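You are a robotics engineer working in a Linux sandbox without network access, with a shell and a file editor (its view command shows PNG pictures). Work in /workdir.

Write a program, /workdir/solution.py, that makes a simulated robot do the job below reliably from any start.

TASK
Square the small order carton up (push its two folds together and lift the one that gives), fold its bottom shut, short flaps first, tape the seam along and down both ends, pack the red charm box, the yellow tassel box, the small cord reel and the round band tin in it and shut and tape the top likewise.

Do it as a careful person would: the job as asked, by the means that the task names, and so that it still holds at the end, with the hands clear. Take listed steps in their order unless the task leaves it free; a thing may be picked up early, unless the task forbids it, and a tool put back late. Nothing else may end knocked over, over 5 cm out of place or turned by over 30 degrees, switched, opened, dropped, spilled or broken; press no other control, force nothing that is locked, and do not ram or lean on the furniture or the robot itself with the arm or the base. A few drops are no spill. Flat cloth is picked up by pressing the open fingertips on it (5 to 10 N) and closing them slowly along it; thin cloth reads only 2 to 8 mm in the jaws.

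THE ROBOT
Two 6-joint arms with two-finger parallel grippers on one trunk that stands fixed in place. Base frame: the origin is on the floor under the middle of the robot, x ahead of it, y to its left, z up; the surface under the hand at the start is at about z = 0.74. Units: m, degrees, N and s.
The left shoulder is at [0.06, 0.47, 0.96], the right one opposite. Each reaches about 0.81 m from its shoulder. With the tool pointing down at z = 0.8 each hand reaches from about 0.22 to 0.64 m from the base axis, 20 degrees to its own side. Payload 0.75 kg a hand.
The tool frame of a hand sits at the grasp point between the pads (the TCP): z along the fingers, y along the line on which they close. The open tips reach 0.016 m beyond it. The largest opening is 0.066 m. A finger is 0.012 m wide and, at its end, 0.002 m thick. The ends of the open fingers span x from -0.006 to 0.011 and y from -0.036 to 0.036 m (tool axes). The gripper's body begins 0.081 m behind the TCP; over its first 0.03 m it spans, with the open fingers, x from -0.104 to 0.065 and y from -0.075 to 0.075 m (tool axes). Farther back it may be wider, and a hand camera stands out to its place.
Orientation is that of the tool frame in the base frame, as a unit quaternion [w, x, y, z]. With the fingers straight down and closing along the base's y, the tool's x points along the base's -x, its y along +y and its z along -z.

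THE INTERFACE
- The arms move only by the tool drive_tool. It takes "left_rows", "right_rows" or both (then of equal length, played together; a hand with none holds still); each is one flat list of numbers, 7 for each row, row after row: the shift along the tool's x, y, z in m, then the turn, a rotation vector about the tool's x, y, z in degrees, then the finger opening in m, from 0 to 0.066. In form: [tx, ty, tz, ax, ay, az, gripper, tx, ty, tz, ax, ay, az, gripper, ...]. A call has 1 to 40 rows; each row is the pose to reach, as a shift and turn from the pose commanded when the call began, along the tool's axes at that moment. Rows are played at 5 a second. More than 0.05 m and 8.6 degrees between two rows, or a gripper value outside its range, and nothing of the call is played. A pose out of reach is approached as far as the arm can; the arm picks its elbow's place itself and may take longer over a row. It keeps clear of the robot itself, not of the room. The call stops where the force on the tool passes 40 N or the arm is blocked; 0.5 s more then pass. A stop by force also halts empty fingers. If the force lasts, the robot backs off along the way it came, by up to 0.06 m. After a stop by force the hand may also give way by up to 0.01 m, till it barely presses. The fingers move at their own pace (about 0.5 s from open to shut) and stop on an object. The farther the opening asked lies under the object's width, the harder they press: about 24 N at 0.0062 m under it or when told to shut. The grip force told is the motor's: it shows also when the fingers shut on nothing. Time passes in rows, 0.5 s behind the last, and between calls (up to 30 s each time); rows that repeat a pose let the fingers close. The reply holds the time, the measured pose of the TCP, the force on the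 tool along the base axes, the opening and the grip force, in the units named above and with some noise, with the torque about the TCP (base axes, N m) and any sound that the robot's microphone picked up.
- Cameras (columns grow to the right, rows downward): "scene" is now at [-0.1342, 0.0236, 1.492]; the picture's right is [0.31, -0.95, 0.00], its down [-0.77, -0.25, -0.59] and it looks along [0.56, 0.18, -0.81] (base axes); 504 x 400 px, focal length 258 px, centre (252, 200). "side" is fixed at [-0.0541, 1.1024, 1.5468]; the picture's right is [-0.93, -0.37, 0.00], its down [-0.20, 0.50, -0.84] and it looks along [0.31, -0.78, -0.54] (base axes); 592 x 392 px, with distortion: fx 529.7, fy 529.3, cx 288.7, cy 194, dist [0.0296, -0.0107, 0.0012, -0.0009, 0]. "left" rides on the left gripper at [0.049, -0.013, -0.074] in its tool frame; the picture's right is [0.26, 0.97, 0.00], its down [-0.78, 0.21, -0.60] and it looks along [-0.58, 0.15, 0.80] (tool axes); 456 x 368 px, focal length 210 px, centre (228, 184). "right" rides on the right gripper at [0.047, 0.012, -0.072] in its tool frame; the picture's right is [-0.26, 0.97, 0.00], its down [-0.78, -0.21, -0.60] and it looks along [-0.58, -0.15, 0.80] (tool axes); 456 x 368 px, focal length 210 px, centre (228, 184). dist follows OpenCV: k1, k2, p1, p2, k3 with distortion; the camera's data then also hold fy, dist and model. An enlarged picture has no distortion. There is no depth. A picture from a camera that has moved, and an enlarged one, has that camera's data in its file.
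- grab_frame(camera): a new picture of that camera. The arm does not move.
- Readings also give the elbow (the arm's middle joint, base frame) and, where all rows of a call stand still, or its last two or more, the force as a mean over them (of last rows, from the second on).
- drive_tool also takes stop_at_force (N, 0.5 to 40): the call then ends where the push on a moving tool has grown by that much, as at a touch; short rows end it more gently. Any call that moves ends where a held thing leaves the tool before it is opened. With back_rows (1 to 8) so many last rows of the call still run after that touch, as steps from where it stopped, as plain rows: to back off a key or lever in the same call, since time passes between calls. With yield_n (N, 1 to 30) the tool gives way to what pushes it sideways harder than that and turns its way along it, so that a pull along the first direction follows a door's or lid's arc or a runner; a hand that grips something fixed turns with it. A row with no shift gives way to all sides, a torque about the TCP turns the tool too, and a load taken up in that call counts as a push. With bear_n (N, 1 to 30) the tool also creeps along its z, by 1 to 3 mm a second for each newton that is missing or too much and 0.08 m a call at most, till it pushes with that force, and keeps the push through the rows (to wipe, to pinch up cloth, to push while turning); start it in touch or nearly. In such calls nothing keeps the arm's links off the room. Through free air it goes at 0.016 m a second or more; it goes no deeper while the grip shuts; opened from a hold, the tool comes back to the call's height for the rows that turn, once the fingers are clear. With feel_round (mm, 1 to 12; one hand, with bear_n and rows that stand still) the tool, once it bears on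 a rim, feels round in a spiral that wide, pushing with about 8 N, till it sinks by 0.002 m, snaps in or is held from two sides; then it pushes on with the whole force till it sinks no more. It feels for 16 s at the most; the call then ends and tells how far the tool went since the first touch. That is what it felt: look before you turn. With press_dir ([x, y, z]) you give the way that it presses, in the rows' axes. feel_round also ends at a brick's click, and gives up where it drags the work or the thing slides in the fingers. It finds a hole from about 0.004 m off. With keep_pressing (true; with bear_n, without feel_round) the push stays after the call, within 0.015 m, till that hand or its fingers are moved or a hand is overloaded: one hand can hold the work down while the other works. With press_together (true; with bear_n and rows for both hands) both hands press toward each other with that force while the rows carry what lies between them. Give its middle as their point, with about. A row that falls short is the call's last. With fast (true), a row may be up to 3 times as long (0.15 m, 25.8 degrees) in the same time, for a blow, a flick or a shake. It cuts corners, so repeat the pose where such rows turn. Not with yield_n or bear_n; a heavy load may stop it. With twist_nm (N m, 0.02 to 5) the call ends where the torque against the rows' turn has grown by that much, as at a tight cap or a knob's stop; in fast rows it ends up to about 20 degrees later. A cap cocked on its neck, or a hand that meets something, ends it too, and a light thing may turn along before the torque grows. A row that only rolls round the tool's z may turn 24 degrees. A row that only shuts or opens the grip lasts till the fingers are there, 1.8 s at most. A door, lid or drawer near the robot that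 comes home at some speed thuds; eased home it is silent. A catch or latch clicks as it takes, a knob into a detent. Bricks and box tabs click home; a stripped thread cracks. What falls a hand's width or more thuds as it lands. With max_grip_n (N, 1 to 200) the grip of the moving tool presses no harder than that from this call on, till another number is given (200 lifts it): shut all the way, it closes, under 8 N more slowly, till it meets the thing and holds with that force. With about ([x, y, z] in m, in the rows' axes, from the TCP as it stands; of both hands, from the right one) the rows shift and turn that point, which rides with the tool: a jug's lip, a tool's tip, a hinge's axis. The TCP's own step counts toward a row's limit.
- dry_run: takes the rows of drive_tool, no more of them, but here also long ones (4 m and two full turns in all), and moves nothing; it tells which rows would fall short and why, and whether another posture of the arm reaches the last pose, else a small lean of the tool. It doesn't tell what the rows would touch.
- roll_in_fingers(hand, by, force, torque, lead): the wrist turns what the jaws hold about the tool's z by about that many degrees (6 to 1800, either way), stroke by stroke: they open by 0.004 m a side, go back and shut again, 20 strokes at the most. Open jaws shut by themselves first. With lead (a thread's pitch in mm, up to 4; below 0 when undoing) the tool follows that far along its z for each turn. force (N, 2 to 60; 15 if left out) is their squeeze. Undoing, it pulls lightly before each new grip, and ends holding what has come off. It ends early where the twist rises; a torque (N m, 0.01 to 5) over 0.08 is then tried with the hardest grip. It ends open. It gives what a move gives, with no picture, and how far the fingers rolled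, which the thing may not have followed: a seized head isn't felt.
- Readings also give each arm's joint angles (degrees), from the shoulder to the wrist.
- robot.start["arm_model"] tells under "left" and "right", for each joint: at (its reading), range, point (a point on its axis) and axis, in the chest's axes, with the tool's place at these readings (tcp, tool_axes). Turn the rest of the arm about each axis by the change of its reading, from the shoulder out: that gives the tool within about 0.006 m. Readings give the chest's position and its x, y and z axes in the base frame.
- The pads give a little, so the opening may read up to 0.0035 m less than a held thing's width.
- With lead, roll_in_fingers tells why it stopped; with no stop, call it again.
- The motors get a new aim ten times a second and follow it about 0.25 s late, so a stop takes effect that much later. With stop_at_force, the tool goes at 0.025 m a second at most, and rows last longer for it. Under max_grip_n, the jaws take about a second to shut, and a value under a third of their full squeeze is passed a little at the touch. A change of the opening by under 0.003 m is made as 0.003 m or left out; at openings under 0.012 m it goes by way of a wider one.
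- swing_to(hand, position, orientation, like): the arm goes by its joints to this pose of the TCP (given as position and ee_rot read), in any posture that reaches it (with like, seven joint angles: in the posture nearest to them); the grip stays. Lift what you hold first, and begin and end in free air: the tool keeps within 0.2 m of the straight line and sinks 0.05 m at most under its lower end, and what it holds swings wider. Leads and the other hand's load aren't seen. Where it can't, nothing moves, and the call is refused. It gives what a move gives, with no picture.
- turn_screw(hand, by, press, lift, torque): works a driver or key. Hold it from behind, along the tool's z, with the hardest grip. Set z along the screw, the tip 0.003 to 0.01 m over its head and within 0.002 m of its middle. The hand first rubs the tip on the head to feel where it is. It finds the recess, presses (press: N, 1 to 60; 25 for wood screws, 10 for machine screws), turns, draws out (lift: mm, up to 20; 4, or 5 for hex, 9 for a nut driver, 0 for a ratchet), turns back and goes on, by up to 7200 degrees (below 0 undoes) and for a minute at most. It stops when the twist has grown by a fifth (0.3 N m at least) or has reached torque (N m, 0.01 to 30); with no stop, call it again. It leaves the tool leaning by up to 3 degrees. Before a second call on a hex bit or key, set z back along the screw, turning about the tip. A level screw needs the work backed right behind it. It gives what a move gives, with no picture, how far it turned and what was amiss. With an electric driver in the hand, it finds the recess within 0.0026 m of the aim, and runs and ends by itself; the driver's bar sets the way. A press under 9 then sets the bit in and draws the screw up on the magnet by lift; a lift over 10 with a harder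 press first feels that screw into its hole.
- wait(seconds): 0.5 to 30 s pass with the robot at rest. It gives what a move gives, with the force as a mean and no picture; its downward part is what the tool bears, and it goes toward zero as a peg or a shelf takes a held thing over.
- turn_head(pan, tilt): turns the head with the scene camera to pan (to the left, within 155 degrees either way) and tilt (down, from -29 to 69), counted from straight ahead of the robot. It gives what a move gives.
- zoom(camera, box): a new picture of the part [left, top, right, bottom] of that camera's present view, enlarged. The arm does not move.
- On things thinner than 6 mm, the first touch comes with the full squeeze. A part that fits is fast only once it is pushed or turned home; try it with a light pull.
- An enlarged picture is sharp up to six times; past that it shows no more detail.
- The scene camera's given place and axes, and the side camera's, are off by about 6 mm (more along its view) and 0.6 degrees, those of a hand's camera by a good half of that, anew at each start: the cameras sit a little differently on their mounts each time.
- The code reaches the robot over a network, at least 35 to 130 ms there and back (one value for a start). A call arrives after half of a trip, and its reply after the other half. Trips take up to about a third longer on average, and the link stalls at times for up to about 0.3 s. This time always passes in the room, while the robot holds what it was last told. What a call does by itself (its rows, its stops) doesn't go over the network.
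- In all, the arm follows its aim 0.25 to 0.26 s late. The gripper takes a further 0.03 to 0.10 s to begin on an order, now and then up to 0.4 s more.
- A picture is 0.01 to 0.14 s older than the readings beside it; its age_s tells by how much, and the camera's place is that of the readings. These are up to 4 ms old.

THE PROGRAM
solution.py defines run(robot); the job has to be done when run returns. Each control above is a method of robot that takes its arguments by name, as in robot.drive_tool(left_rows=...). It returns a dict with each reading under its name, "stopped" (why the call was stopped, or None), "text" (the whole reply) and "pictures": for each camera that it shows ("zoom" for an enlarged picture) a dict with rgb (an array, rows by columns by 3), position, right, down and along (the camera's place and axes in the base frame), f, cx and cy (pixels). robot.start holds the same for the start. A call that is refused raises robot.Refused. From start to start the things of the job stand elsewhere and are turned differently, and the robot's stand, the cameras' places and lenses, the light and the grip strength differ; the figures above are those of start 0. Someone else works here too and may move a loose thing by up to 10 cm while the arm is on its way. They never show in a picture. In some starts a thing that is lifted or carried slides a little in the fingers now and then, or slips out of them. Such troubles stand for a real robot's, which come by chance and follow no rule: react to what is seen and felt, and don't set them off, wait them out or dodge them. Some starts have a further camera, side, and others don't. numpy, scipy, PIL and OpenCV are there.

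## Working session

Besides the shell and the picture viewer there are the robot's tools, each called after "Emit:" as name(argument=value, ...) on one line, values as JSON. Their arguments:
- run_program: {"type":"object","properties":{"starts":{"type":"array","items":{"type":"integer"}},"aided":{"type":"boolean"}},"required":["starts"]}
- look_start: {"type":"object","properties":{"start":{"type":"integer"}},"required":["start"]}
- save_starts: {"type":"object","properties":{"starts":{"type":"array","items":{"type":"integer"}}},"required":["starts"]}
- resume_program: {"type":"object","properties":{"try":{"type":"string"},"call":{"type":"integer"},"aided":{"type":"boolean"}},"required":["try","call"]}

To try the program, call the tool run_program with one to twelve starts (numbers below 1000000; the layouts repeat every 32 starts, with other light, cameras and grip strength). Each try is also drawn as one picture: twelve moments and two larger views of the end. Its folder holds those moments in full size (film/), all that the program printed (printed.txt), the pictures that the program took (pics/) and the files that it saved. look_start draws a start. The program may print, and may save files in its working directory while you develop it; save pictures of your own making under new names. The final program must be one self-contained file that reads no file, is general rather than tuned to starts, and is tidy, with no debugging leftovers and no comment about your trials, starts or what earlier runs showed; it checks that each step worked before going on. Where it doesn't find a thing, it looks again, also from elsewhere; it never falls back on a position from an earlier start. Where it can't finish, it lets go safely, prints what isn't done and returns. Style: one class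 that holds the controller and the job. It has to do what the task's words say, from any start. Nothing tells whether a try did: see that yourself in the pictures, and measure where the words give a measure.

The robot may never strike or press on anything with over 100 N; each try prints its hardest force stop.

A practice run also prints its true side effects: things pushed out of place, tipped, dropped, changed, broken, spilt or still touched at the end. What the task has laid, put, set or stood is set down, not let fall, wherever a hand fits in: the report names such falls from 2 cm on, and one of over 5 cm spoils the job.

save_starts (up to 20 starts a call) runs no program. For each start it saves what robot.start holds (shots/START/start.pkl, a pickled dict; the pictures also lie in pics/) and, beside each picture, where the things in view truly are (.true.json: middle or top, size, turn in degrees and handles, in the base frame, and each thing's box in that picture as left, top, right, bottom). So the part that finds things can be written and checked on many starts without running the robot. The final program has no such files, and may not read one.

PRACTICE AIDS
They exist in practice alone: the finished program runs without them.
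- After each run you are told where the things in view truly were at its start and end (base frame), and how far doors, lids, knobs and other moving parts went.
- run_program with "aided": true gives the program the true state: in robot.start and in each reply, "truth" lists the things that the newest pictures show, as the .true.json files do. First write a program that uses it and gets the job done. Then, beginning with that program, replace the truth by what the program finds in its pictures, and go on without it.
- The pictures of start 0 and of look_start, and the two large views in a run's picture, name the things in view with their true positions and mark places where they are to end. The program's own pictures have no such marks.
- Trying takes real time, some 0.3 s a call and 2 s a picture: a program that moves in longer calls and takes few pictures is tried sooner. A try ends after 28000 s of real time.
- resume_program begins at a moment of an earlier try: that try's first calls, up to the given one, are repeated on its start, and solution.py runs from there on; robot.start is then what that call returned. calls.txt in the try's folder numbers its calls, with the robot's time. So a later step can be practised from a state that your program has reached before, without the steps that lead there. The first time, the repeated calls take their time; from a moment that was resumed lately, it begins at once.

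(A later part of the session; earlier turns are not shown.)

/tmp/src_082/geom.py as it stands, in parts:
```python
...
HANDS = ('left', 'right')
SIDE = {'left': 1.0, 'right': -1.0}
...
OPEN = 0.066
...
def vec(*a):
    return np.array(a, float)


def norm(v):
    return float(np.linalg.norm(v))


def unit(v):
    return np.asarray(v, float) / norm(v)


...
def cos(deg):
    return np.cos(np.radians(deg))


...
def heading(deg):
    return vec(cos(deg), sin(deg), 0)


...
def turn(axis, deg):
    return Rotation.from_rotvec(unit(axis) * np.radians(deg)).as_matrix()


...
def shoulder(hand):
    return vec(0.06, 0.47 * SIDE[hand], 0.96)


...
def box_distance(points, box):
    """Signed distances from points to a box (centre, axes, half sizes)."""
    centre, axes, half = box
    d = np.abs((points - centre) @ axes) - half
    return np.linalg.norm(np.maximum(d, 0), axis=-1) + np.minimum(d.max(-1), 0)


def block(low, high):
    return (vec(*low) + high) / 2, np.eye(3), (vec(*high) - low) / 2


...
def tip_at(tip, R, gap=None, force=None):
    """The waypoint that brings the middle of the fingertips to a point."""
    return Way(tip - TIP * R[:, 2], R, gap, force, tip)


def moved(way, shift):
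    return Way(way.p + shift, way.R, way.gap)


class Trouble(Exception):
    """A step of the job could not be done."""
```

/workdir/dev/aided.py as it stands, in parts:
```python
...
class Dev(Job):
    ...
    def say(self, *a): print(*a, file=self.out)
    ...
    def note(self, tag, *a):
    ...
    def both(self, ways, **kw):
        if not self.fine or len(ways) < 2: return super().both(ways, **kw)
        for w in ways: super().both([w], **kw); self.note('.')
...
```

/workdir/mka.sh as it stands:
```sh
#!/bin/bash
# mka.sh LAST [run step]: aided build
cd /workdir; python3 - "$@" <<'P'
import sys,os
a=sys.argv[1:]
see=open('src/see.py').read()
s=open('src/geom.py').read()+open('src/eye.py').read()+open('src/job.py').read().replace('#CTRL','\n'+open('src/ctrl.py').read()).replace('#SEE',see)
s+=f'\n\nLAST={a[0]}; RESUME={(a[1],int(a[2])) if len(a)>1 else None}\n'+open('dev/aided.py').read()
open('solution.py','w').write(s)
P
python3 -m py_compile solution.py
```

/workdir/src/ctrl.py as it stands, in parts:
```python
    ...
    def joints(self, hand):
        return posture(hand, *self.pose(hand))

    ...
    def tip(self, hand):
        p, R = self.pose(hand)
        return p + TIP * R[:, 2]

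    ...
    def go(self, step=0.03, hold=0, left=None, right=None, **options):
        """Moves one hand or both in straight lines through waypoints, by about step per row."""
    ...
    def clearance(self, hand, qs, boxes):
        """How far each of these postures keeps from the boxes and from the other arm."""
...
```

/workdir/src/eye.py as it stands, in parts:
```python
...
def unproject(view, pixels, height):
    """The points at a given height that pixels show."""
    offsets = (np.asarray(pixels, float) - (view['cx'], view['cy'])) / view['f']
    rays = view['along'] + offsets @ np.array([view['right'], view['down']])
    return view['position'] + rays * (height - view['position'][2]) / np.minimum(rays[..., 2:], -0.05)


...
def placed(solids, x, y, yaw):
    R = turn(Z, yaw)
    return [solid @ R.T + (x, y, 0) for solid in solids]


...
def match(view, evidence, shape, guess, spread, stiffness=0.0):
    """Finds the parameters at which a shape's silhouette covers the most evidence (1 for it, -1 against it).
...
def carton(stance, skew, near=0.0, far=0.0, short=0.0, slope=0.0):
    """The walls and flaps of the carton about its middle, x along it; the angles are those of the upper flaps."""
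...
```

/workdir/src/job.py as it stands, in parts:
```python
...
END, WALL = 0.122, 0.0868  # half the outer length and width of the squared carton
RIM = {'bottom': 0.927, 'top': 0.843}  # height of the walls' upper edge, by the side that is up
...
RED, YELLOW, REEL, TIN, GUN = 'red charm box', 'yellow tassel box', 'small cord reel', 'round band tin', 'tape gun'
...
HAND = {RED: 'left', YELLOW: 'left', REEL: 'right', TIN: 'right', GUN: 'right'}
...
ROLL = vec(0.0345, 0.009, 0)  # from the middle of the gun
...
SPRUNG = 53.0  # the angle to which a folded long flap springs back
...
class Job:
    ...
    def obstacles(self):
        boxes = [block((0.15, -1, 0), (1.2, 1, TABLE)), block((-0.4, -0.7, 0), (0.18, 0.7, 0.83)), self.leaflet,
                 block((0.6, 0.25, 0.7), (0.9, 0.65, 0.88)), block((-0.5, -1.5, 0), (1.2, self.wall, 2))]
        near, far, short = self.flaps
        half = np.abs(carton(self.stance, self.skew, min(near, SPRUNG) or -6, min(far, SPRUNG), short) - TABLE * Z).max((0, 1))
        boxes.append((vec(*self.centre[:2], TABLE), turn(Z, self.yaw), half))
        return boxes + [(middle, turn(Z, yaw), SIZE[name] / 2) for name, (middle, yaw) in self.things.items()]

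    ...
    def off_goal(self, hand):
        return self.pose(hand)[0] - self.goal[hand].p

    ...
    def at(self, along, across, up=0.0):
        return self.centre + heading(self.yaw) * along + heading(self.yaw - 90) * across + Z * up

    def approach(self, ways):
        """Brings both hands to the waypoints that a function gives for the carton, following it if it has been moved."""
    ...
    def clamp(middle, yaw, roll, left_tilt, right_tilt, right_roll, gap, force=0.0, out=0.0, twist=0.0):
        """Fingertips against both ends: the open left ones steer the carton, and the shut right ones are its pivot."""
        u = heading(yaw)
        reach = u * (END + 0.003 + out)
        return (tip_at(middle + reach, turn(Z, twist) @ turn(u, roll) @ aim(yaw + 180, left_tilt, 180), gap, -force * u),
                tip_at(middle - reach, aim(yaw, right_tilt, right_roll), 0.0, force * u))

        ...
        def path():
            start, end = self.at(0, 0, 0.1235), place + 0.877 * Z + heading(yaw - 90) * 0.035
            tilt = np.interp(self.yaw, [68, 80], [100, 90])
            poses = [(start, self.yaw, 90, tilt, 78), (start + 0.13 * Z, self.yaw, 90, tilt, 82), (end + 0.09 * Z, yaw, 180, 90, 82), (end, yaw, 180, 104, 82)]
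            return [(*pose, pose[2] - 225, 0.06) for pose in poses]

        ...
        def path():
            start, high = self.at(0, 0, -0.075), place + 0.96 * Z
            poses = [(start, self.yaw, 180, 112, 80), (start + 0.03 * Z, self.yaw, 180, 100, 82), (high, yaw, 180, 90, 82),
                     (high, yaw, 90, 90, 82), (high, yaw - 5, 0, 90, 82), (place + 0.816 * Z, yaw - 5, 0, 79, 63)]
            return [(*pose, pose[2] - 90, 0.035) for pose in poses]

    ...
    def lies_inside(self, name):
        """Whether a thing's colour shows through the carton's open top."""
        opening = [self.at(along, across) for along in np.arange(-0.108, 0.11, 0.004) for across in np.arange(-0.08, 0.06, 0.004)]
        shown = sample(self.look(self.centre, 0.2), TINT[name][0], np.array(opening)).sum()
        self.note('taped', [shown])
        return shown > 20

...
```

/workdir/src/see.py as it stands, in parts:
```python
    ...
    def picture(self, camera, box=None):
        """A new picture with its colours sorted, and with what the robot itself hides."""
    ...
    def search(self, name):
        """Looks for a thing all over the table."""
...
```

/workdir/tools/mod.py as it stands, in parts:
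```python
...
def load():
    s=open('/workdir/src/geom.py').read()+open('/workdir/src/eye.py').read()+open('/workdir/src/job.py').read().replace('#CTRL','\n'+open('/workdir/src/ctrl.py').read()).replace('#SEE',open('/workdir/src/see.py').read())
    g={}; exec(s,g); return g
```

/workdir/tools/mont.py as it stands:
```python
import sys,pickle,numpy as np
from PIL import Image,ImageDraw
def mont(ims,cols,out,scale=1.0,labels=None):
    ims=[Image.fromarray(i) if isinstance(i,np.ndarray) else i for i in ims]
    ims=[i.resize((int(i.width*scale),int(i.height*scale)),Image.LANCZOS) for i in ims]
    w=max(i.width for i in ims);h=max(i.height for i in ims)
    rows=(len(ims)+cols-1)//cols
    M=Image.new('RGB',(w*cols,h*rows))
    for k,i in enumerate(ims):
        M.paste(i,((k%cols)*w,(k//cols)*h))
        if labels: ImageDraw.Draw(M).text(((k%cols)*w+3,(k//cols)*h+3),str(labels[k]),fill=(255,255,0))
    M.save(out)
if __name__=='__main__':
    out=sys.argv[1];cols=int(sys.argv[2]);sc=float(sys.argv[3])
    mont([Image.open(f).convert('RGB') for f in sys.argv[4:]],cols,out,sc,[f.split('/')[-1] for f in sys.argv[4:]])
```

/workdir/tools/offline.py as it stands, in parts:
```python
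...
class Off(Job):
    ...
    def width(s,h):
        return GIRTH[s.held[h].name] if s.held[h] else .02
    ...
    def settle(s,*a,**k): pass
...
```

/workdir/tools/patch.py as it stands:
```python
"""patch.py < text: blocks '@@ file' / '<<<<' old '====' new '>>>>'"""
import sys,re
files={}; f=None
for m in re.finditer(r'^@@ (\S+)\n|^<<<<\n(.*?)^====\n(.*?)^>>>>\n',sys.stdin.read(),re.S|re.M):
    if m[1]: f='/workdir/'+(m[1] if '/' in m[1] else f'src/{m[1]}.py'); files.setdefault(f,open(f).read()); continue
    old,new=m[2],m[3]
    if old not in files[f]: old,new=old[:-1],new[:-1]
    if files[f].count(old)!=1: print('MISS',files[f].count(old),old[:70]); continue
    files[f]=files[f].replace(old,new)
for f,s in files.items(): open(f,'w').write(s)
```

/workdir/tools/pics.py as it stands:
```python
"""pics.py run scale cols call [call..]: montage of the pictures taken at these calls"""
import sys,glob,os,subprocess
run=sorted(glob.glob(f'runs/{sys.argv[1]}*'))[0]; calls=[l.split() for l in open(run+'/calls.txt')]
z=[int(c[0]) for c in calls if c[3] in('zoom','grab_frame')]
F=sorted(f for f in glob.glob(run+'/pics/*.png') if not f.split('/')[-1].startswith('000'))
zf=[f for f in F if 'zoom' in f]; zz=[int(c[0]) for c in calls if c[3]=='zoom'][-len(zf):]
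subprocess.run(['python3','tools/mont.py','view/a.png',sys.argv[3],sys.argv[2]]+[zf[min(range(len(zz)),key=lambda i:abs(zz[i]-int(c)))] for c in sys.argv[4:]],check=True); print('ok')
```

View /workdir/view/a.png

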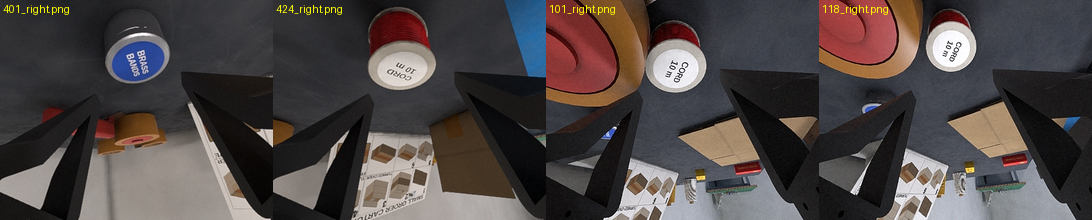

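```bash
cd /workdir; grep -h -E "item-tcp.* t[1-9][0-9]+" runs/08*/log.txt runs/07*/log.txt | cut -c1-120 | head; echo; grep -B7 -A6 "53 N  " runs/088_start30/log.txt | cut -c1-150; sed -n '/^def hand_shape/,/^def arm_shape/p;/^def box_distance/,/^$/p;/^def block/,/^$/p;/^def moved/,/^$/p' src/geom.py; grep -c "is not in the hand" runs/08*/log.txt | grep -v ":0"
```

```text
[378|679] placed tassel: L e(0,-1,1) F(1,-3,3) g44 item-tcp(-0,-0,11) t26
[426|744] placed band: R e(2,2,4) F(0,1,1) g53 item-tcp(0,5,9) t19
[369|629] placed tassel: L e(1,1,0) F(0,-0,1) g44 item-tcp(-5,2,8) t27
[449|734] placed band: R e(0,1,6) F(1,1,0) g52 item-tcp(6,4,22) t16
[341|607] placed tassel: L e(0,1,2) F(0,-1,1) g46 item-tcp(4,-0,11) t12
[389|672] placed band: R e(-0,2,2) F(0,1,0) g53 item-tcp(-2,5,7) t15
[360|606] placed tassel: L e(2,-1,3) F(0,-0,1) g44 item-tcp(9,1,11) t21
[413|679] placed band: R e(-1,1,5) F(-0,1,-0) g53 item-tcp(8,-4,5) t16
[325|574] placed tassel: L e(1,1,1) F(1,0,1) g44 item-tcp(-11,1,9) t25
[374|645] placed band: R e(1,0,2) F(1,0,-0) g53 item-tcp(7,-5,5) t15

[400]   carton 3% E(-7,-5,0) wall88 L0 R0 d(7,5) yaw96 z792 t90 | [89, -43, -1]
   taped [1]
[402]   thing cha BAD100% 
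[403]   thing cha 1% E(-0,-3,0)
[404]   thing cha 0% E(-1,-2,0)
[406]   thing cha 1% E(1,2,4)
[408]   thing cha 5% E(39,7,3)
   STOP 410 in row 6 (left hand): limit at 53 N  l-0,1,25 F-2,-1,6
!TROUBLE stopped in row 6 (left hand): the force on the tool passed its limit at 53 N (the readings
[413]   carton 2% E(-7,-5,-0) wall88 L0 R0 d(7,5) yaw96 z792 t90 | [89, -43, -1]
   taped [2]
[415]   thing cha 0% E(-2,-2,0)
[417]   thing cha 1% E(1,3,4)
[419]   thing cha 0% E(1,2,4)
def hand_shape(gap):
    """Balls (x, y, z, radius in the tool frame) that cover a hand."""
    balls = [(-0.082, 0, -0.108, 0.03), (-0.045, 0, -0.115, 0.02), (0.05, 0, -0.08, 0.018),
             (0, 0, -0.14, 0.038), (0, 0, -0.19, 0.038)]
    balls += [(0, y, -0.102, 0.026) for y in (-0.055, -0.02, 0.02, 0.055)]
    for s in (-1, 1):
        balls += [(0, s * (gap / 2 + y), z, r) for y, z, r in ((0, 0.012, 0.006), (0.006, -0.018, 0.011), (0.012, -0.055, 0.018))]
    return np.array(balls)


def arm_shape(hand, qs, balls):
def box_distance(points, box):
    """Signed distances from points to a box (centre, axes, half sizes)."""
    centre, axes, half = box
    d = np.abs((points - centre) @ axes) - half
    return np.linalg.norm(np.maximum(d, 0), axis=-1) + np.minimum(d.max(-1), 0)

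def block(low, high):
    return (vec(*low) + high) / 2, np.eye(3), (vec(*high) - low) / 2

def moved(way, shift):
    return Way(way.p + shift, way.R, way.gap)

runs/080_start7/log.txt:1
runs/082_start1/log.txt:1
runs/082_start28/log.txt:1
runs/084_start1/log.txt:1
runs/084_start24/log.txt:2
runs/084_start28/log.txt:1
runs/084_start31/log.txt:1
runs/088_start12/log.txt:2
runs/088_start30/log.txt:1
runs/088_start4/log.txt:1
runs/088_start7/log.txt:1
```

```bash
cd /workdir; python3 tools/patch.py <<'P'
@@ ctrl
<<<<
    def grip(self, hand, gap, **options):
====
    def lower(self, steps):
        """Goes down through short steps, each a waypoint by hand, till a hand bears on something; returns how many were not finished."""
        for done, step in enumerate(steps):
            self.go(step=0.01, hold=1, **step)
            if max(self.off_goal(hand)[2] for hand in step) > 0.011:
                return len(steps) - done
        return 0

    def grip(self, hand, gap, **options):
>>>>
@@ job
<<<<
            p, R = self.pose(hand)
            if self.clearance(hand, self.joints(hand), self.obstacles())[0] < 0.02:
====
            p, R = self.pose(hand)
            if not self.held[hand] and self.width(hand) > self.gap[hand] + 0.006:
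                self.grip(hand, OPEN)
            if self.clearance(hand, self.joints(hand), self.obstacles())[0] < 0.02:
>>>>
<<<<
    def attempt(self, step):
====
    def attempt(self, what, step):
>>>>
<<<<
                if not left:
                    raise
====
                if not left:
                    raise
                print(f'Trying again to {what}, because {trouble}.')
>>>>
<<<<
                self.attempt(steps[0][1])
====
                self.attempt(*steps[0])
>>>>
<<<<
        def check_clamp():
            self.note('clamped')
            if abs(norm(self.tip('left') - self.tip('right')) - 2 * END - 0.01) > 0.028:
                raise Trouble('the hands do not hold the carton by its ends')

        self.approach(lambda: self.clamp(path()[0][0] + 0.03 * Z, *path()[0][1:], out=0.035))
        poses = path()
        first, last, twist = poses[0], poses[-1], 0
        self.both([self.clamp(*first, out=0.02)])
        self.settle(*HANDS)
        self.both([self.clamp(*first, force=force)], step=0.005, hold=2)
        for pair in zip(poses, poses[1:]):
            check_clamp()
            self.both([self.clamp(*[a + (b - a) * s for a, b in zip(*pair)], force=force) for s in np.arange(1, 7) / 6], step=0.02)
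        self.stance, self.flaps, self.centre, self.yaw, self.skew = stance, flaps, vec(*place[:2], RIM[stance]), last[1], 90
        check_clamp()
        down = last[0] - 0.004 * Z, *last[1:]
====
        def slack_in_clamp():
            """Checks that the carton is between the hands; returns how much farther in than expected each finds its end."""
            self.note('clamped')
            across = self.tip('left') - self.tip('right')
            if abs(norm(across) - 2 * END - 0.008) > 0.03:
                raise Trouble('the hands do not hold the carton by its ends')
            return (self.off_goal('right') - self.off_goal('left')) @ unit(across) / 2

        def raised(pose, up):
            return pose[0] + up * Z, *pose[1:]

        self.approach(lambda: self.clamp(*raised(path()[0], 0.03), out=0.035))
        *poses, last = path()
        lifts, out, twist = stance != self.stance, 0.0, 0
        poses.append(raised(last, 0.027 * lifts))
        self.both([self.clamp(*poses[0], out=0.02)])
        self.settle(*HANDS)
        self.both([self.clamp(*poses[0], force=force)], step=0.005, hold=2)
        for start, end in zip(poses, poses[1:]):
            out = np.clip(out - slack_in_clamp(), -0.01 * lifts, 0)
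            if end is poses[-1]:
                self.stance, self.flaps, self.centre, self.yaw, self.skew = stance, flaps, vec(*place[:2], RIM[stance]), last[1], 90
            self.both([self.clamp(*[a + (b - a) * s for a, b in zip(start, end)], force=force, out=out) for s in np.arange(7) / 6], step=0.02)
        if lifts:
            last = raised(last, 0.009 * self.lower([dict(zip(HANDS, self.clamp(*raised(last, up), force=force, out=out))) for up in (0.018, 0.009, 0)]))
        slack_in_clamp()
        down = raised(last, -0.004)
>>>>
<<<<
for pose, out in ((last, 0.01), (last, 0.03), ((last[0] + 0.03 * Z, *last[1:]), 0.04))], step=0.012)
====
for pose, out in ((last, 0.01), (last, 0.03), (raised(last, 0.03), 0.04))], step=0.012)
>>>>
<<<<
        self.approach(partial(pair, 62, OPEN, 0.055, 0.005))
        bent = pair(35, OPEN, 0.004, -0.04)
        ways = [pair(62, OPEN, 0.033, 0.005), pair(60, OPEN, 0.012, 0), pair(50, OPEN, 0.004, -0.015)]
        for sway in (0.012, 0.018, 0.024, 0):
            self.both(ways + [bent], step=0.012, hold=1)
            self.note('shorts in')
            jammed = max(self.off_goal(hand)[2] for hand in HANDS) > 0.011
            if not jammed:
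                break
            ways = [pair(42, OPEN, 0.006, -0.027, side * sway) for side in (0, 1, -1, 0)]  # lets the flaps true the corners
        if not jammed:
====
        steep = 74 if self.stance == 'bottom' else 62  # fingertips that slip on the flaps would shear the open carton
        self.approach(partial(pair, steep, OPEN, 0.055, 0.005))
        bent, stood = pair(35, OPEN, 0.004, -0.04), (self.centre, self.yaw, self.skew, self.flaps)
        self.both([pair(steep, OPEN, OPEN * cos(steep) + 0.003, 0.002), pair(steep - 4, OPEN, 0.007, 0), pair(50, OPEN, 0.004, -0.015)], step=0.012)
        self.flaps = *self.flaps[:2], max(self.flaps[2], 48)
        astray = not self.sight_carton([(self.yaw + turned, 90 + turned) for turned in (0, -25, 25)], loose=True)
        astray = astray or norm(self.centre - stood[0]) > 0.025 or abs(self.yaw - stood[1]) > 12
        self.centre, self.yaw, self.skew, self.flaps = stood
        if astray:
            self.both([pair(50, OPEN, 0.04, 0.03)], step=0.015)
            raise Trouble('the carton gave way instead of its short flaps')
        for sway in (0.012, 0.018, 0.024, None):
            jammed = self.lower([dict(zip(HANDS, pair(tilt, OPEN, 0.004, up))) for tilt, up in ((45, -0.023), (40, -0.032), (35, -0.04))])
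            self.note('shorts in')
            if not jammed or not sway:
                break
            self.both([pair(45, OPEN, 0.006, -0.023, side * sway) for side in (0, 1, -1, 0)], step=0.012)  # lets the flaps true the corners
        if not jammed:
>>>>
<<<<
        self.both([bent, pair(50, OPEN, 0.01, 0), pair(50, OPEN, 0.04, 0.03)], step=0.015)
====
        self.both([bent] * (not jammed) + [pair(50, OPEN, 0.01, 0), pair(50, OPEN, 0.04, 0.03)], step=0.015)
>>>>
<<<<
        boxes = [box for box in self.obstacles()[2:] if box[0] is not self.things[name][0]] + [block((-0.4, -0.7, 0), (0.21, 0.7, 0.85))]
====
        gun, gun_yaw = self.things[GUN]
        boxes = [box for box in self.obstacles()[2:] if box[0] is not self.things[name][0] and box[0] is not gun] + [block((-0.4, -0.7, 0), (0.21, 0.7, 0.85))]
        boxes += [(gun + turn(Z, gun_yaw) @ middle, turn(Z, gun_yaw + turned), half) for middle, turned, half in GUN_PARTS if name != GUN]
>>>>
<<<<
TINT = {
====
GUN_PARTS = [(ROLL, turned, vec(0.05, 0.029, 0.025)) for turned in (0, 60, 120)] + [(vec(-0.0925, -0.017, 0), 0, vec(0.061, 0.011, 0.018)),
                                                                                     (vec(0.112, -0.015, 0), -63, vec(0.06, 0.012, 0.025))]
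TINT = {
>>>>
<<<<
        self.go(step=0.009, hold=1, **{hand: [moved(way, -0.04 * way.R[:, 2]), way]})
        if self.off_goal(hand)[2] > 0.013:
            raise Trouble(f'a finger landed on the {name}')
====
        if self.lower([{hand: moved(way, -back * way.R[:, 2])} for back in np.linspace(0.045, 0, 6)]):
            raise Trouble(f'a finger landed on something beside the {name}')
>>>>
<<<<
        if self.failures and self.lies_inside(name):
====
        if self.failures and not self.search(name) and self.lies_inside(name):
>>>>
<<<<
        self.go(step=0.008, hold=1, **{hand: moved(way, -0.002 * Z)})
        self.note('placed', name)
====
        self.lower([{hand: moved(way, up * Z)} for up in np.linspace(0.03, -0.002, 4)])
        self.note('placed', name)
>>>>
@@ see
<<<<
    def sight_carton(self, guesses=None, slope=0.0):
====
    def sight_carton(self, guesses=None, slope=0.0, loose=False):
>>>>
<<<<
        flex = 3.0 if self.stance in RIM else 0.3
        fits = [match(view, evidence, lambda x, y, yaw, *angles: placed(carton(self.stance, *angles, short, slope * (skew < 8)), x, y, yaw),
                      (*self.centre[:2], yaw, skew, near, far), (0.02, 0.02, 5, 0.3 if skew < 8 or self.stance == 'top' else 2 if short else 7, flex, flex), 40)
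                for yaw, skew in guesses or [(self.yaw, 90 if short else self.skew)]]
====
        flex = 0.3 if self.stance not in RIM else 12.0 if loose else 3.0
        fits = [match(view, evidence, lambda x, y, yaw, *angles: placed(carton(self.stance, *angles, ends, slope * (skew < 8)), x, y, yaw),
                      (*self.centre[:2], yaw, skew, near, far), (0.02, 0.02, 5, 0.3 if skew < 8 or self.stance == 'top' else 2 if short > 80 else 7, flex, flex), 40)
                for yaw, skew in guesses or [(self.yaw, 90 if short else self.skew)] for ends in {short, SPRUNG if loose else short}]
>>>>
<<<<
            if not self.sight_carton([(self.yaw + turned, skew) for turned in (0, -30, 30) for skew in skews]):
====
            if not self.sight_carton([(self.yaw + turned, skew) for turned in (0, -30, 30) for skew in skews], loose=self.stance in RIM):
>>>>
<<<<
            if 0.03 < length < 0.2 and (0.255 if name == TIN else 0.2) < middle[0] < 0.8:
====
            inside = self.stance == 'top' and box_distance(unproject(view, patch.mean(0), RIM['top']), (self.centre, turn(Z, self.yaw), vec(END, WALL, 1))) < 0
            if 0.03 < length < 0.2 and middle[0] > (0.255 if name == TIN else 0.2) and norm((middle - shoulder(HAND[name]))[:2]) < 0.8 and not inside:
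>>>>
@@ dev/aided.py
<<<<
            try: self.attempt(step)
====
            try: self.attempt(what, step)
>>>>
P
python3 - <<'P'
import pickle,numpy as np
L=pickle.load(open('/workdir/dev/layouts.pkl','rb'))
print(type(L), list(L)[:3] if isinstance(L,dict) else len(L)); 
x=L[0]; print({k:(v if not isinstance(v,dict) else list(v)[:6]) for k,v in list(x.items())[:3]} if isinstance(x,dict) else x)
P
```

```text
<class 'dict'> [0, 1, 2]
({'small order carton': {'name': 'small order carton', 'centre': [0.432, 0.135, 0.742], 'size': [0.24, 0.101, 0.004], 'yaw': -90.0, 'tilt': 0, 'foot_top_z': [0.74, 0.743]}, 'red charm box': {'name': 'red charm box', 'centre': [0.384, 0.394, 0.758], 'size': [0.11, 0.052, 0.036], 'yaw': -149.0, 'tilt': 0, 'foot_top_z': [0.74, 0.776], 'box': [190, 165, 208, 196]}, 'inside': {'name': 'small order carton inside', 'top': [0.387, 0.135, 0.828], 'size': [0.228, 0.158], 'yaw': -90.0}, 'yellow tassel box': {'name': 'yellow tassel box', 'centre': [0.562, 0.394, 0.756], 'size': [0.125, 0.045, 0.032], 'yaw': 148.0, 'tilt': 0, 'foot_top_z': [0.74, 0.772], 'box': [201, 137, 233, 161]}, 'small cord reel': {'name': 'small cord reel', 'centre': [0.285, -0.196, 0.759], 'size': [0.054, 0.054, 0.038], 'yaw': 19.0, 'tilt': 0, 'foot_top_z': [0.74, 0.778], 'box': [350, 239, 372, 260]}, 'round band tin': {'name': 'round band tin', 'centre': [0.524, -0.213, 0.755], 'size': [0.054, 0.054, 0.03], 'yaw': 101.0, 'tilt': 0, 'foot_top_z': [0.74, 0.77], 'box': [362, 184, 380, 200]}, 'left bottom flap': {'name': 'small order carton left bottom flap', 'centre': [0.342, 0.17, 0.749], 'handles': [[0.307, 0.143, 0.75]], 'moves': 'turns', 'axis': [0.0, -1.0, 0.03], 'pivot': [0.385, 0.17, 0.749], 'now': 0.0, 'shut_open': [90.0, 0.0], 'box': [227, 191, 279, 222]}, 'left wall': {'name':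 'small order carton left wall', 'centre': [0.432, 0.17, 0.749], 'moves': 'turns', 'axis': [-1.0, 0.0, 0.0], 'pivot': [0.432, 0.085, 0.75], 'now': 2.0, 'shut_open': [90.0, 0.0], 'box': [234, 173, 286, 202]}, 'front bottom flap': {'name': 'small order carton front bottom flap', 'centre': [0.338, 0.135, 0.742], 'handles': [[0.303, 0.174, 0.742]], 'moves': 'turns', 'axis': [0.0, 1.0, 0.0], 'pivot': [0.381, 0.135, 0.742], 'now': 0.0, 'shut_open': [90.0, 0.0], 'box': [226, 204, 293, 230]}, 'back bottom flap': {'name': 'small order carton back bottom flap', 'centre': [0.338, -0.035, 0.752], 'handles': [[0.303, -0.074, 0.752]], 'moves': 'turns', 'axis': [0.0, -1.0, 0.0], 'pivot': [0.381, -0.035, 0.752], 'now': 0.0, 'shut_open': [90.0, 0.0], 'box': [274, 203, 349, 243]}, 'left top flap': {'name': 'small order carton left top flap', 'centre': [0.522, 0.17, 0.749], 'handles': [[0.557, 0.17, 0.749]], 'moves': 'turns', 'axis': [0.0, 1.0, -0.03], 'pivot': [0.479, 0.17, 0.749], 'now': 0.0, 'shut_open': [90.0, 0.0], 'box': [244, 157, 291, 182]}, 'back wall': {'name': 'small order carton back wall', 'centre': [0.432, -0.035, 0.752], 'moves': 'turns', 'axis': [-1.0, 0.0, 0.0], 'pivot': [0.432, -0.155, 0.75], 'now': 178.0, 'shut_open': [90.0, 0.0], 'box': [279, 181, 353, 221]}, 'front top flap': {'name': 'small order carton front top flap', 'centre': [0.526, 0.135, 0.742], 'handles': [[0.561, 0.135, 0.742]], 'moves': 'turns', 'axis': [0.0, -1.0, 0.0], 'pivot': [0.483, 0.135, 0.742], 'now': 0.0, 'shut_open': [90.0, 0.0]}, 'back top flap': {'name': 'small order carton back top flap', 'centre': [0.526, -0.035, 0.752], 'handles': [[0.561, -0.035, 0.752]], 'moves': 'turns', 'axis': [0.0, 1.0, 0.0], 'pivot': [0.483, -0.035, 0.752], 'now': 0.0, 'shut_open': [90.0, 0.0], 'box': [288, 165, 354, 197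]}}, {'stopped': None, 'text': 't: 0.0\nleft_position: [0.3378, 0.2458, 1.0045]\nleft_ee_rot: [-0.004, 0.002, 1.0, 0.005]\nleft_force: [-0.5, 0.4, 0.3]\nleft_moment: [-0.01, -0.05, -0.01]\nleft_finger_gap: 0.066\nleft_gripper_force: 0.1\nleft_joint angles: [39.0, 0.9, 0.0, 99.6, -0.1, 80.3, 38.8]\nleft_elbow: [0.1099, 0.4289, 1.2591]\nright_position: [0.2867, -0.0256, 1.0446]\nright_ee_rot: [-0.003, -0.003, 1.0, -0.008]\nright_force: [0.4, 0.1, -1.2]\nright_moment: [0.01, -0.01, -0.03]\nright_finger_gap: 0.066\nright_gripper_force: 0.2\nright_joint angles: [63.0, 31.8, 0.0, 46.5, 0.0, 102.7, 62.6]\nright_elbow: [0.1551, -0.284, 1.184]\nchest position: [0.0, 0.0, 0.9601]\nchest axes: [[1.0, 0.0, 0.0], [0.0, 1.0, 0.0], [0.0, 0.0, 1.0]]\nhead pan, tilt: [17.9, 54.1]', 't': 0.0, 'left_position': [0.3378, 0.2458, 1.0045], 'left_ee_rot': [-0.004, 0.002, 1.0, 0.005], 'left_force': [-0.5, 0.4, 0.3], 'left_moment': [-0.01, -0.05, -0.01], 'left_finger_gap': 0.066, 'left_gripper_force': 0.1, 'left_joint angles': [39.0, 0.9, 0.0, 99.6, -0.1, 80.3, 38.8], 'left_elbow': [0.1099, 0.4289, 1.2591], 'right_position': [0.2867, -0.0256, 1.0446], 'right_ee_rot': [-0.003, -0.003, 1.0, -0.008], 'right_force': [0.4, 0.1, -1.2], 'right_moment': [0.01, -0.01, -0.03], 'right_finger_gap': 0.066, 'right_gripper_force': 0.2, 'right_joint angles': [63.0, 31.8, 0.0, 46.5, 0.0, 102.7, 62.6], 'right_elbow': [0.1551, -0.284, 1.184], 'chest position': [0.0, 0.0, 0.9601], 'chest axes': [[1.0, 0.0, 0.0], [0.0, 1.0, 0.0], [0.0, 0.0, 1.0]], 'head pan, tilt': [17.9, 54.1]})
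```

```bash
cd /workdir
./mka.sh 5 088_start14 3; echo ok
```

```text
ok
```

Emit:
resume_program(try="088_start14", call=92, aided=true)

```text
start 14: the program ran to its end; ended at 385 s after 193 calls; force stops 0; side effects: none; picture: runs/089_start14/film.png
truly, at the start (base frame, m): small order carton middle [0.482, 0.135, 0.742], turned -90.0 degrees; red charm box middle [0.356, 0.395, 0.758], turned 78.0 degrees; small order carton inside top [0.437, 0.135, 0.828], turned -90.0 degrees; yellow tassel box middle [0.612, 0.344, 0.756], turned 61.0 degrees; small cord reel middle [0.357, -0.196, 0.759], turned 33.0 degrees; round band tin middle [0.605, -0.202, 0.755], turned 65.0 degrees; small order carton left bottom flap middle [0.392, 0.17, 0.749], turned to 0.0 degrees (shut 90.0, open 0.0); small order carton left wall middle [0.482, 0.17, 0.749], turned to 2.0 degrees (shut 90.0, open 0.0); small order carton front bottom flap middle [0.388, 0.135, 0.742], turned to 0.0 degrees (shut 90.0, open 0.0); small order carton back bottom flap middle [0.388, -0.035, 0.752], turned to 0.0 degrees (shut 90.0, open 0.0); small order carton left top flap middle [0.572, 0.17, 0.749], turned to 0.0 degrees (shut 90.0, open 0.0); small order carton back wall middle [0.482, -0.035, 0.752], turned to 178.0 degrees (shut 90.0, open 0.0); small order carton front top flap middle [0.576, 0.135, 0.742], turned to 0.0 degrees (shut 90.0, open 0.0); small order carton back top flap middle [0.576, -0.035, 0.752], turned to 0.0 degrees (shut 90.0, open 0.0); red tape gun middle [0.511, -0.338, 0.769], turned 5.0 degrees
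truly, at the end (base frame, m): small order carton middle [0.309, -0.019, 0.876], turned -78.0 degrees; red charm box middle [0.356, 0.395, 0.758], turned 78.0 degrees; small order carton inside top [0.393, 0.0, 0.921], turned -78.0 degrees; yellow tassel box middle [0.612, 0.344, 0.756], turned 61.0 degrees; small cord reel middle [0.337, -0.508, 0.759], turned -75.0 degrees; round band tin middle [0.605, -0.202, 0.755], turned 65.0 degrees; small order carton right bottom flap middle [0.421, -0.126, 0.966], turned to 1.4 degrees (shut 90.0, open 0.0); small order carton left bottom flap middle [0.369, 0.11, 0.966], turned to 1.4 degrees (shut 90.0, open 0.0); small order carton left wall middle [0.369, 0.111, 0.876], turned to 84.5 degrees (shut 90.0, open 0.0); small order carton right wall middle [0.421, -0.127, 0.876], turned to 84.5 degrees (shut 90.0, open 0.0); small order carton back bottom flap middle [0.481, 0.003, 0.97], turned to -0.1 degrees (shut 90.0, open 0.0); small order carton front bottom flap middle [0.309, -0.019, 0.97], turned to 1.1 degrees (shut 90.0, open 0.0); small order carton left top flap middle [0.369, 0.112, 0.787], turned to -1.0 degrees (shut 90.0, open 0.0); small order carton back wall middle [0.481, 0.003, 0.876], turned to 95.5 degrees (shut 90.0, open 0.0); small order carton right top flap middle [0.421, -0.127, 0.787], turned to -0.0 degrees (shut 90.0, open 0.0); small order carton front top flap middle [0.31, -0.019, 0.783], turned to 1.2 degrees (shut 90.0, open 0.0)
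truly, parts that move: small order carton left bottom flap turns from 90 (shut) to 0 (open) degrees: 0 at the start, 0 to 6.5 on the way, 1.4 at the end; small order carton left wall turns from 90 (shut) to 0 (open) degrees: 2 at the start, 2 to 135 on the way, 84.5 at the end; small order carton front bottom flap turns from 90 (shut) to 0 (open) degrees: 0 at the start, 0 to 1.2 on the way, 1.1 at the end; small order carton back bottom flap turns from 90 (shut) to 0 (open) degrees: 0 at the start, -0.1 to 0 on the way, -0.1 at the end; small order carton left top flap turns from 90 (shut) to 0 (open) degrees: 0 at the start, -1.2 to 3.4 on the way, -1 at the end; small order carton back wall turns from 90 (shut) to 0 (open) degrees: 178 at the start, 45 to 178 on the way, 95.5 at the end; small order carton front top flap turns from 90 (shut) to 0 (open) degrees: 0 at the start, -0.2 to 1.9 on the way, 1.2 at the end; small order carton back top flap turns from 90 (shut) to 0 (open) degrees: 0 at the start, -0.1 to 10 on the way, 0.8 at the end
Trying again to fold the short bottom flaps, because the short flaps jam.
Trying again to fold the short bottom flaps, because the carton gave way instead of its short flaps.
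Trying again to fold the short bottom flaps, because the carton gave way instead of its short flaps.
Trying again to fold the short bottom flaps, because the carton gave way instead of its short flaps.
```

```bash
cd /workdir; cut -c1-200 runs/089*/log.txt | head -40
```

```text
## 3 stand the carton up @92
[95]   carton 2% E(-1,-3,0) wall85 d(9,3) yaw89 z742 t0 | [86, 0, 0]
[99|139] clamped : L e(-5,-8,-0) F(-2,8,4) g60 R e(-8,8,2) F(-1,-5,1) g0 | wall87 d(-7,5) yaw90 z742 t0 l<6,-34,-10> r<15,-37,-15>
[101|142] clamped : L e(-2,-3,-8) F(-2,10,-2) g60 R e(6,-1,-7) F(0,-10,-2) g0 | wall86 d(-10,10) yaw90 z865 t1 l<7,-35,-11> r<18,-33,-9>
[103|146] clamped : L e(-1,-1,-4) F(1,6,-4) g60 R e(3,-1,-0) F(2,-7,1) g0 | wall86 pitch-68 d(-26,-183) yaw102 z957 t85 l<13,-36,-30> r<14,-34,34>
[108|151] clamped : L e(2,-2,3) F(-2,6,4) g60 R e(2,-1,4) F(-1,-9,4) g0 | wall88 L0 R-0 F0 N1 pitch-46 d(-14,3) yaw102 z892 t89 l<11,-35,-9> r<18,-28,36>
[110]   carton 4% E(12,6,5) wall95 L0 R-0 F0 pitch-34 d(-24,-4) yaw100 z887 t88 | [80, 2, -1]
[112]   carton 5% E(12,5,5) wall94 L0 R-0 F0 pitch-33 d(-10,-5) yaw99 z888 t88 | [79, 0, -2]
[114]   carton 5% E(11,5,4) wall93 L0 R-0 F0 pitch-33 d(-11,-5) yaw99 z888 t89 | [80, 0, -2]
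[116]   carton 5% E(11,4,5) wall92 L0 R-0 F0 pitch-32 d(-11,-5) yaw99 z888 t89 | [81, 1, -2]
[118]   carton 5% E(10,4,5) wall92 L0 R-0 F0 pitch-32 d(-11,-5) yaw99 z888 t89 | [81, 1, -2]
[120]   carton 1% E(3,-3,0) wall91 R-0 L0 F0 N1 d(-25,-4) yaw100 z876 t90 | [89, 2, 0]
## 4 fold the short bottom flaps @120
[123]   carton 1% E(3,-3,0) wall91 L0 R-0 N1 F0 d(-3,3) yaw100 z876 t90 | [89, 1, 0]
[125]   carton 5% E(8,6,-4) wall94 R3 L4 F0 N1 pitch32 d(-28,5) yaw99 z891 t90 | [92, 13, -4]
[128|174] shorts in : L e(26,26,6) F(-4,20,10) g65 R e(16,-18,12) F(-0,-7,14) g65 | wall100 R2 L3 N1 F0 pitch12 d(-38,14) yaw94 z882 t90
[132|178] shorts in : L e(23,23,3) F(-4,20,7) g65 R e(20,-20,12) F(-0,-10,12) g66 | wall102 R0 L3 N1 F0 pitch8 d(-44,14) yaw96 z880 t91
[136|182] shorts in : L e(17,22,2) F(-5,17,6) g65 R e(20,-20,12) F(-1,-12,14) g65 | wall102 R-1 L3 N1 F0 pitch7 d(-46,11) yaw97 z880 t90
[140|186] shorts in : L e(15,19,1) F(-4,13,4) g65 R e(19,-21,12) F(-1,-10,12) g66 | wall109 R-2 L3 N1 F0 pitch4 d(-60,11) yaw97 z878 t91
!TROUBLE the short flaps jam
[145]   carton 1% E(-3,-1,1) wall89 R1 L1 N1 F-0 d(-21,-6) yaw98 z876 t90 | [92, 2, 0]
[148]   carton 1% E(-3,-2,1) wall89 L1 R1 N1 F-0 d(3,1) yaw98 z876 t90 | [92, 1, 0]
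[153|210] clamped : L e(-10,-4,2) F(-2,3,1) g60 R e(-9,12,-0) F(-1,-3,2) g0 | wall88 R1 L1 F-0 N1 d(-5,2) yaw98 z878 t90 l<8,15,-1> r<17,11,1>
[155|212] clamped : L e(-12,-5,4) F(1,-0,-2) g60 R e(-17,9,-2) F(-2,-2,2) g0 | wall87 R1 L1 F-0 N1 d(53,1) yaw99 z876 t90 l<8,8,-5> r<17,13,3>
[157|214] clamped : L e(-10,-4,5) F(2,-0,-2) g60 R e(-17,10,-3) F(-0,-1,2) g0 | wall86 R1 L1 F-0 N1 d(-1,-5) yaw100 z876 t90 l<8,8,-5> r<16,12,3>
[159]   carton 1% E(-6,-2,-0) wall86 R1 L1 F-0 N1 d(-1,-5) yaw100 z876 t90 | [94, 0, 1]
[161]   carton 1% E(-5,-2,0) wall86 R1 L1 F-0 N1 d(4,1) yaw100 z876 t90 | [94, 1, 1]
[163]   carton 1% E(-4,-2,0) wall87 R1 L1 F-0 N1 d(2,2) yaw101 z876 t90 | [93, 1, 1]
[165]   carton 1% E(-2,-2,1) wall89 R1 L1 F-0 N1 d(-0,3) yaw101 z876 t90 | [92, 1, 1]
[167]   carton 1% E(2,-2,-0) wall92 R1 L1 F-0 N1 d(-3,1) yaw102 z876 t90 | [88, 1, 1]
[169]   carton 1% E(2,-2,-0) wall92 R1 L1 F-0 N1 d(-2,2) yaw102 z876 t90 | [88, 1, 1]
[172]   carton 1% E(2,-1,-1) wall92 L1 R1 N1 F-0 d(-2,2) yaw102 z876 t90 | [88, 0, 1]
[174]   carton 5% E(37,-10,0) wall116 R-0 L3 N1 F-0 pitch10 d(-56,31) yaw82 z881 t91 | [63, 24, -5]
!TROUBLE the carton gave way instead of its short flaps
[179]   carton 3% E(26,-8,6) wall110 R-1 L1 N1 F-0 d(-43,31) yaw84 z876 t90 | [76, 2, 1]
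[182]   carton 2% E(28,-6,1) wall110 L1 R-1 F-0 N1 d(-27,5) yaw84 z876 t90 | [71, 0, 0]
[185|255] clamped : L e(-7,-8,1) F(-2,3,1) g60 R e(-7,8,-2) F(-3,-5,3) g0 | wall98 R-1 L1 F-0 N1 d(-24,6) yaw86 z876 t90 l<9,23,-2> r<18,7,2>
[187|257] clamped : L e(-7,-9,-0) F(2,-1,-3) g60 R e(-8,6,-3) F(2,-1,-1) g0 | wall99 R-1 L1 F-0 N1 d(-5,-23) yaw85 z876 t90 l<9,26,-1> r<17,10,2>
[189|259] clamped : L e(-4,-4,2) F(3,-0,-2) g60 R e(-17,11,-4) F(-1,-1,1) g0 | wall98 R-1 L1 N1 F-0 d(-19,8) yaw90 z877 t90 l<8,39,-3> r<16,6,4>
[191]   carton 2% E(9,-1,1) wall98 R-1 L1 N1 F-0 d(-19,8) yaw90 z876 t90 | [84, 0, 1]
```

```bash
cd /workdir; python3 tools/pics.py 089_start14 0.9 3 123 125 128
```

```text
ok
```

View /workdir/view/a.png

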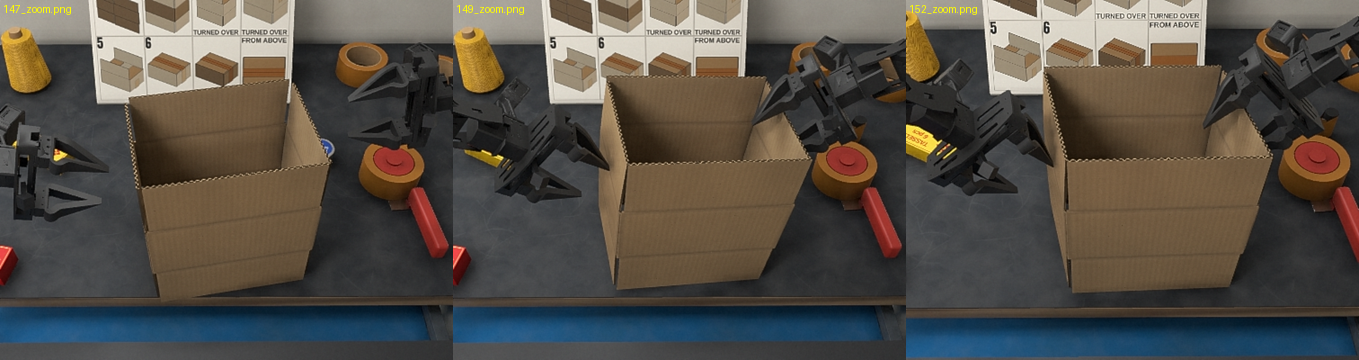

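```bash
cd /workdir; for d in runs/088_start* runs/084_start*; do echo -n "${d#runs/} "; awk '/^## 3/,/^## 4/' $d/log.txt | grep clamped | sed -n '1p;$p' | sed -E 's/.*\| wall[0-9]+//; s/ [LRFN]-?[0-9]+//g; s/ d\([^)]*\) yaw[0-9]+ z[0-9]+ t[0-9]+//' | tr '\n' '|'; grep -E "thing (tas|cha|ban|cor)" $d/log.txt | tail -1 | sed -E 's/.*E/E/' | tr '\n' ' '; echo; done; sed -n '/^def links/,/^def slack/p' src/geom.py | head -60
```

```text
088_start10  l<2,-36,-7> r<-5,-37,-6>| l<3,-39,-9> r<-3,-39,-5>|E(3,-1,0) 
088_start11  l<-4,-31,-4> r<-6,-37,-5>| pitch4 l<3,-29,1> r<2,-39,2>|E(1,-0,0) 
088_start12  l<-5,-34,-8> r<-10,-39,-5>| pitch9 l<0,-25,5> r<-8,-43,-6>|E(12,4,-0) 
088_start14  l<6,-34,-10> r<13,-37,-13>| pitch-19 l<11,10,7> r<29,-28,27>|E(-3,2,-0) 
088_start30  l<-3,-34,-8> r<-2,-36,-7>| l<-0,-28,-5> r<-1,-38,-5>|E(-3,-1,-0) 
088_start4 [145]   thing cor BAD100%  
088_start5  l<-6,-35,-9> r<-14,-36,-4>| pitch10 l<-0,-24,5> r<-3,-47,-2>|E(257,1111,0) 
088_start7  l<-3,-34,-8> r<-7,-35,-5>| l<-0,-23,-2> r<-5,-36,-9>|E(6,7,-0) 
088_start8  l<1,-35,-7> r<-7,-36,-11>| l<2,-32,-10> r<-7,-30,-12>|E(2,-1,0) 
088_start9  l<-1,-34,-7> r<-8,-36,-7>| l<3,-31,-0> r<-5,-39,-7>|E(1,-0,0) 
084_start1  l<9,-35,-6> r<-9,-35,-3>| l<10,-50,-9> r<-10,-39,-9>|E(-10,0,-0) 
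084_start17  l<2,-34,-7> r<-7,-37,-5>| l<5,-35,-8> r<-11,-36,-8>|E(1,5,0) 
084_start2  l<0,-35,-12> r<5,-36,-16>| l<5,-36,-8> r<5,-27,-0>|E(-6,-1,-0) 
084_start23  l<10,-36,-7> r<-2,-36,-8>| pitch-15 l<9,-54,-6> r<1,-30,17>|E(-7,-3,-0) 
084_start24  l<4,-35,-9> r<-8,-35,-3>| l<5,-40,-9> r<-6,-38,-7>|E(-1,-1,0) 
084_start28  l<5,-34,-4> r<-14,-37,-5>| l<9,-47,-0> r<-13,-35,-11>|E(-0,-1,0) 
084_start31  l<4,-34,-8> r<-6,-35,-4>| l<8,-42,-4> r<-10,-46,-13>|E(5,-4,0) 
084_start6  l<1,-34,-7> r<-5,-36,-6>| pitch4 l<4,-37,1> r<-7,-36,-8>|E(3,3,-0) 
def links(hand, q):
    """Elbow, wrist, TCP and tool orientation for one posture or an array of them."""
    q = np.asarray(q, float)
    upper = Rotation.from_euler('ZY', np.stack([q[..., 0], q[..., 1] + CRANK], -1), degrees=True)
    fore = Rotation.from_euler('ZY', np.stack([q[..., 0], q[..., 1] + q[..., 2]], -1), degrees=True)
    R = (fore * Rotation.from_euler('ZYZ', q[..., 3:], degrees=True)).as_matrix()
    elbow = shoulder(hand) + UPPER * upper.as_matrix()[..., 2]
    wrist = elbow + FORE * fore.as_matrix()[..., 2]
    return elbow, wrist, wrist + WRIST * R[..., 2], R


def forward(hand, q):
    return links(hand, q)[2:]


def posture(hand, p, R):
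    """The joint angles for a tool pose, with the arm at full stretch if it is too far."""
    w = p - WRIST * R[:, 2] - shoulder(hand)
    d = np.clip(norm(w), 0.05, UPPER + FORE - 1e-6)
    bend = np.degrees(np.arccos((d * d - UPPER ** 2 - FORE ** 2) / (2 * UPPER * FORE)))
    lean = np.degrees(np.arctan2(norm(w[:2]), w[2]) - np.arccos((UPPER ** 2 + d * d - FORE ** 2) / (2 * UPPER * d)))
    M = (turn(Z, azimuth(w)) @ turn(Y, lean + bend)).T @ R
    pitch = np.degrees(np.arccos(np.clip(M[2, 2], -1, 1)))
    return vec(azimuth(w), lean - CRANK, bend + CRANK, azimuth(M[:, 2]), pitch, azimuth(vec(-M[2, 0], M[2, 1])))


def slack(q):
```

```bash
cd /workdir; python3 tools/patch.py <<'P'
@@ see
<<<<
    def fit_thing(self, name, view, guesses):
====
    def hand_error(self, hand):
        """How far a hand truly is from where it reads, by where its own camera sees the carton."""
        view, solids = self.picture(hand), placed(carton(self.stance, self.skew, *self.flaps), *self.centre[:2], self.yaw)
        evidence = view['kraft'] - 1.0 * (view['clear'] & (view['grey'] | view['blue']))
        shift, doubt = match(view, evidence, lambda *shift: [solid - shift for solid in solids], np.zeros(3), (0.008,) * 3, 150)
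        self.note('tips', hand[0], np.array([heading(self.yaw), heading(self.yaw - 90), Z]) @ shift * 1000, doubt)
        return shift if doubt < 0.1 and norm(shift) < 0.04 else np.zeros(3)

    def fit_thing(self, name, view, guesses):
>>>>
@@ job
<<<<
            return tip_at(self.at(SIDE[hand] * (END + out), SIDE[hand] * sway, up) + R[:, 1] * np.sign(R[2, 1]) * gap / 2, R, gap)
====
            return tip_at(self.at(SIDE[hand] * (END + out), SIDE[hand] * sway, up) + R[:, 1] * np.sign(R[2, 1]) * gap / 2 - error[hand], R, gap)
>>>>
<<<<
        steep = 74 if self.stance == 'bottom' else 62  # fingertips that slip on the flaps would shear the open carton
        self.approach(partial(pair, steep, OPEN, 0.055, 0.005))
        bent, stood = pair(35, OPEN, 0.004, -0.04), (self.centre, self.yaw, self.skew, self.flaps)
        self.both([pair(steep, OPEN, OPEN * cos(steep) + 0.003, 0.002), pair(steep - 4, OPEN, 0.007, 0), pair(50, OPEN, 0.004, -0.015)], step=0.012)
====
        error = dict.fromkeys(HANDS, 0)
        self.approach(partial(pair, 62, OPEN, 0.055, 0))
        error = {hand: self.hand_error(hand) for hand in HANDS}
        bent, stood = pair(35, OPEN, 0.004, -0.04), (self.centre, self.yaw, self.skew, self.flaps)
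        self.both([pair(62, OPEN, 0.045, -0.002), pair(62, OPEN, 0.033, -0.002), pair(60, OPEN, 0.012, -0.004), pair(50, OPEN, 0.004, -0.015)], step=0.012)
>>>>
<<<<
        *poses, last = path()
====
        self.note('tips', *[self.hand_error(hand) for hand in HANDS][:0])
        *poses, last = path()
>>>>
@@ dev/aided.py
<<<<
return self.say('  ', tag, *[str(np.round(x, 2 if
====
return self.say('  ', tag, *[x if isinstance(x, str) else str(np.round(x, 2 if
>>>>
P
./mka.sh 5 088_start14 3; echo ok
```

```text
ok
```

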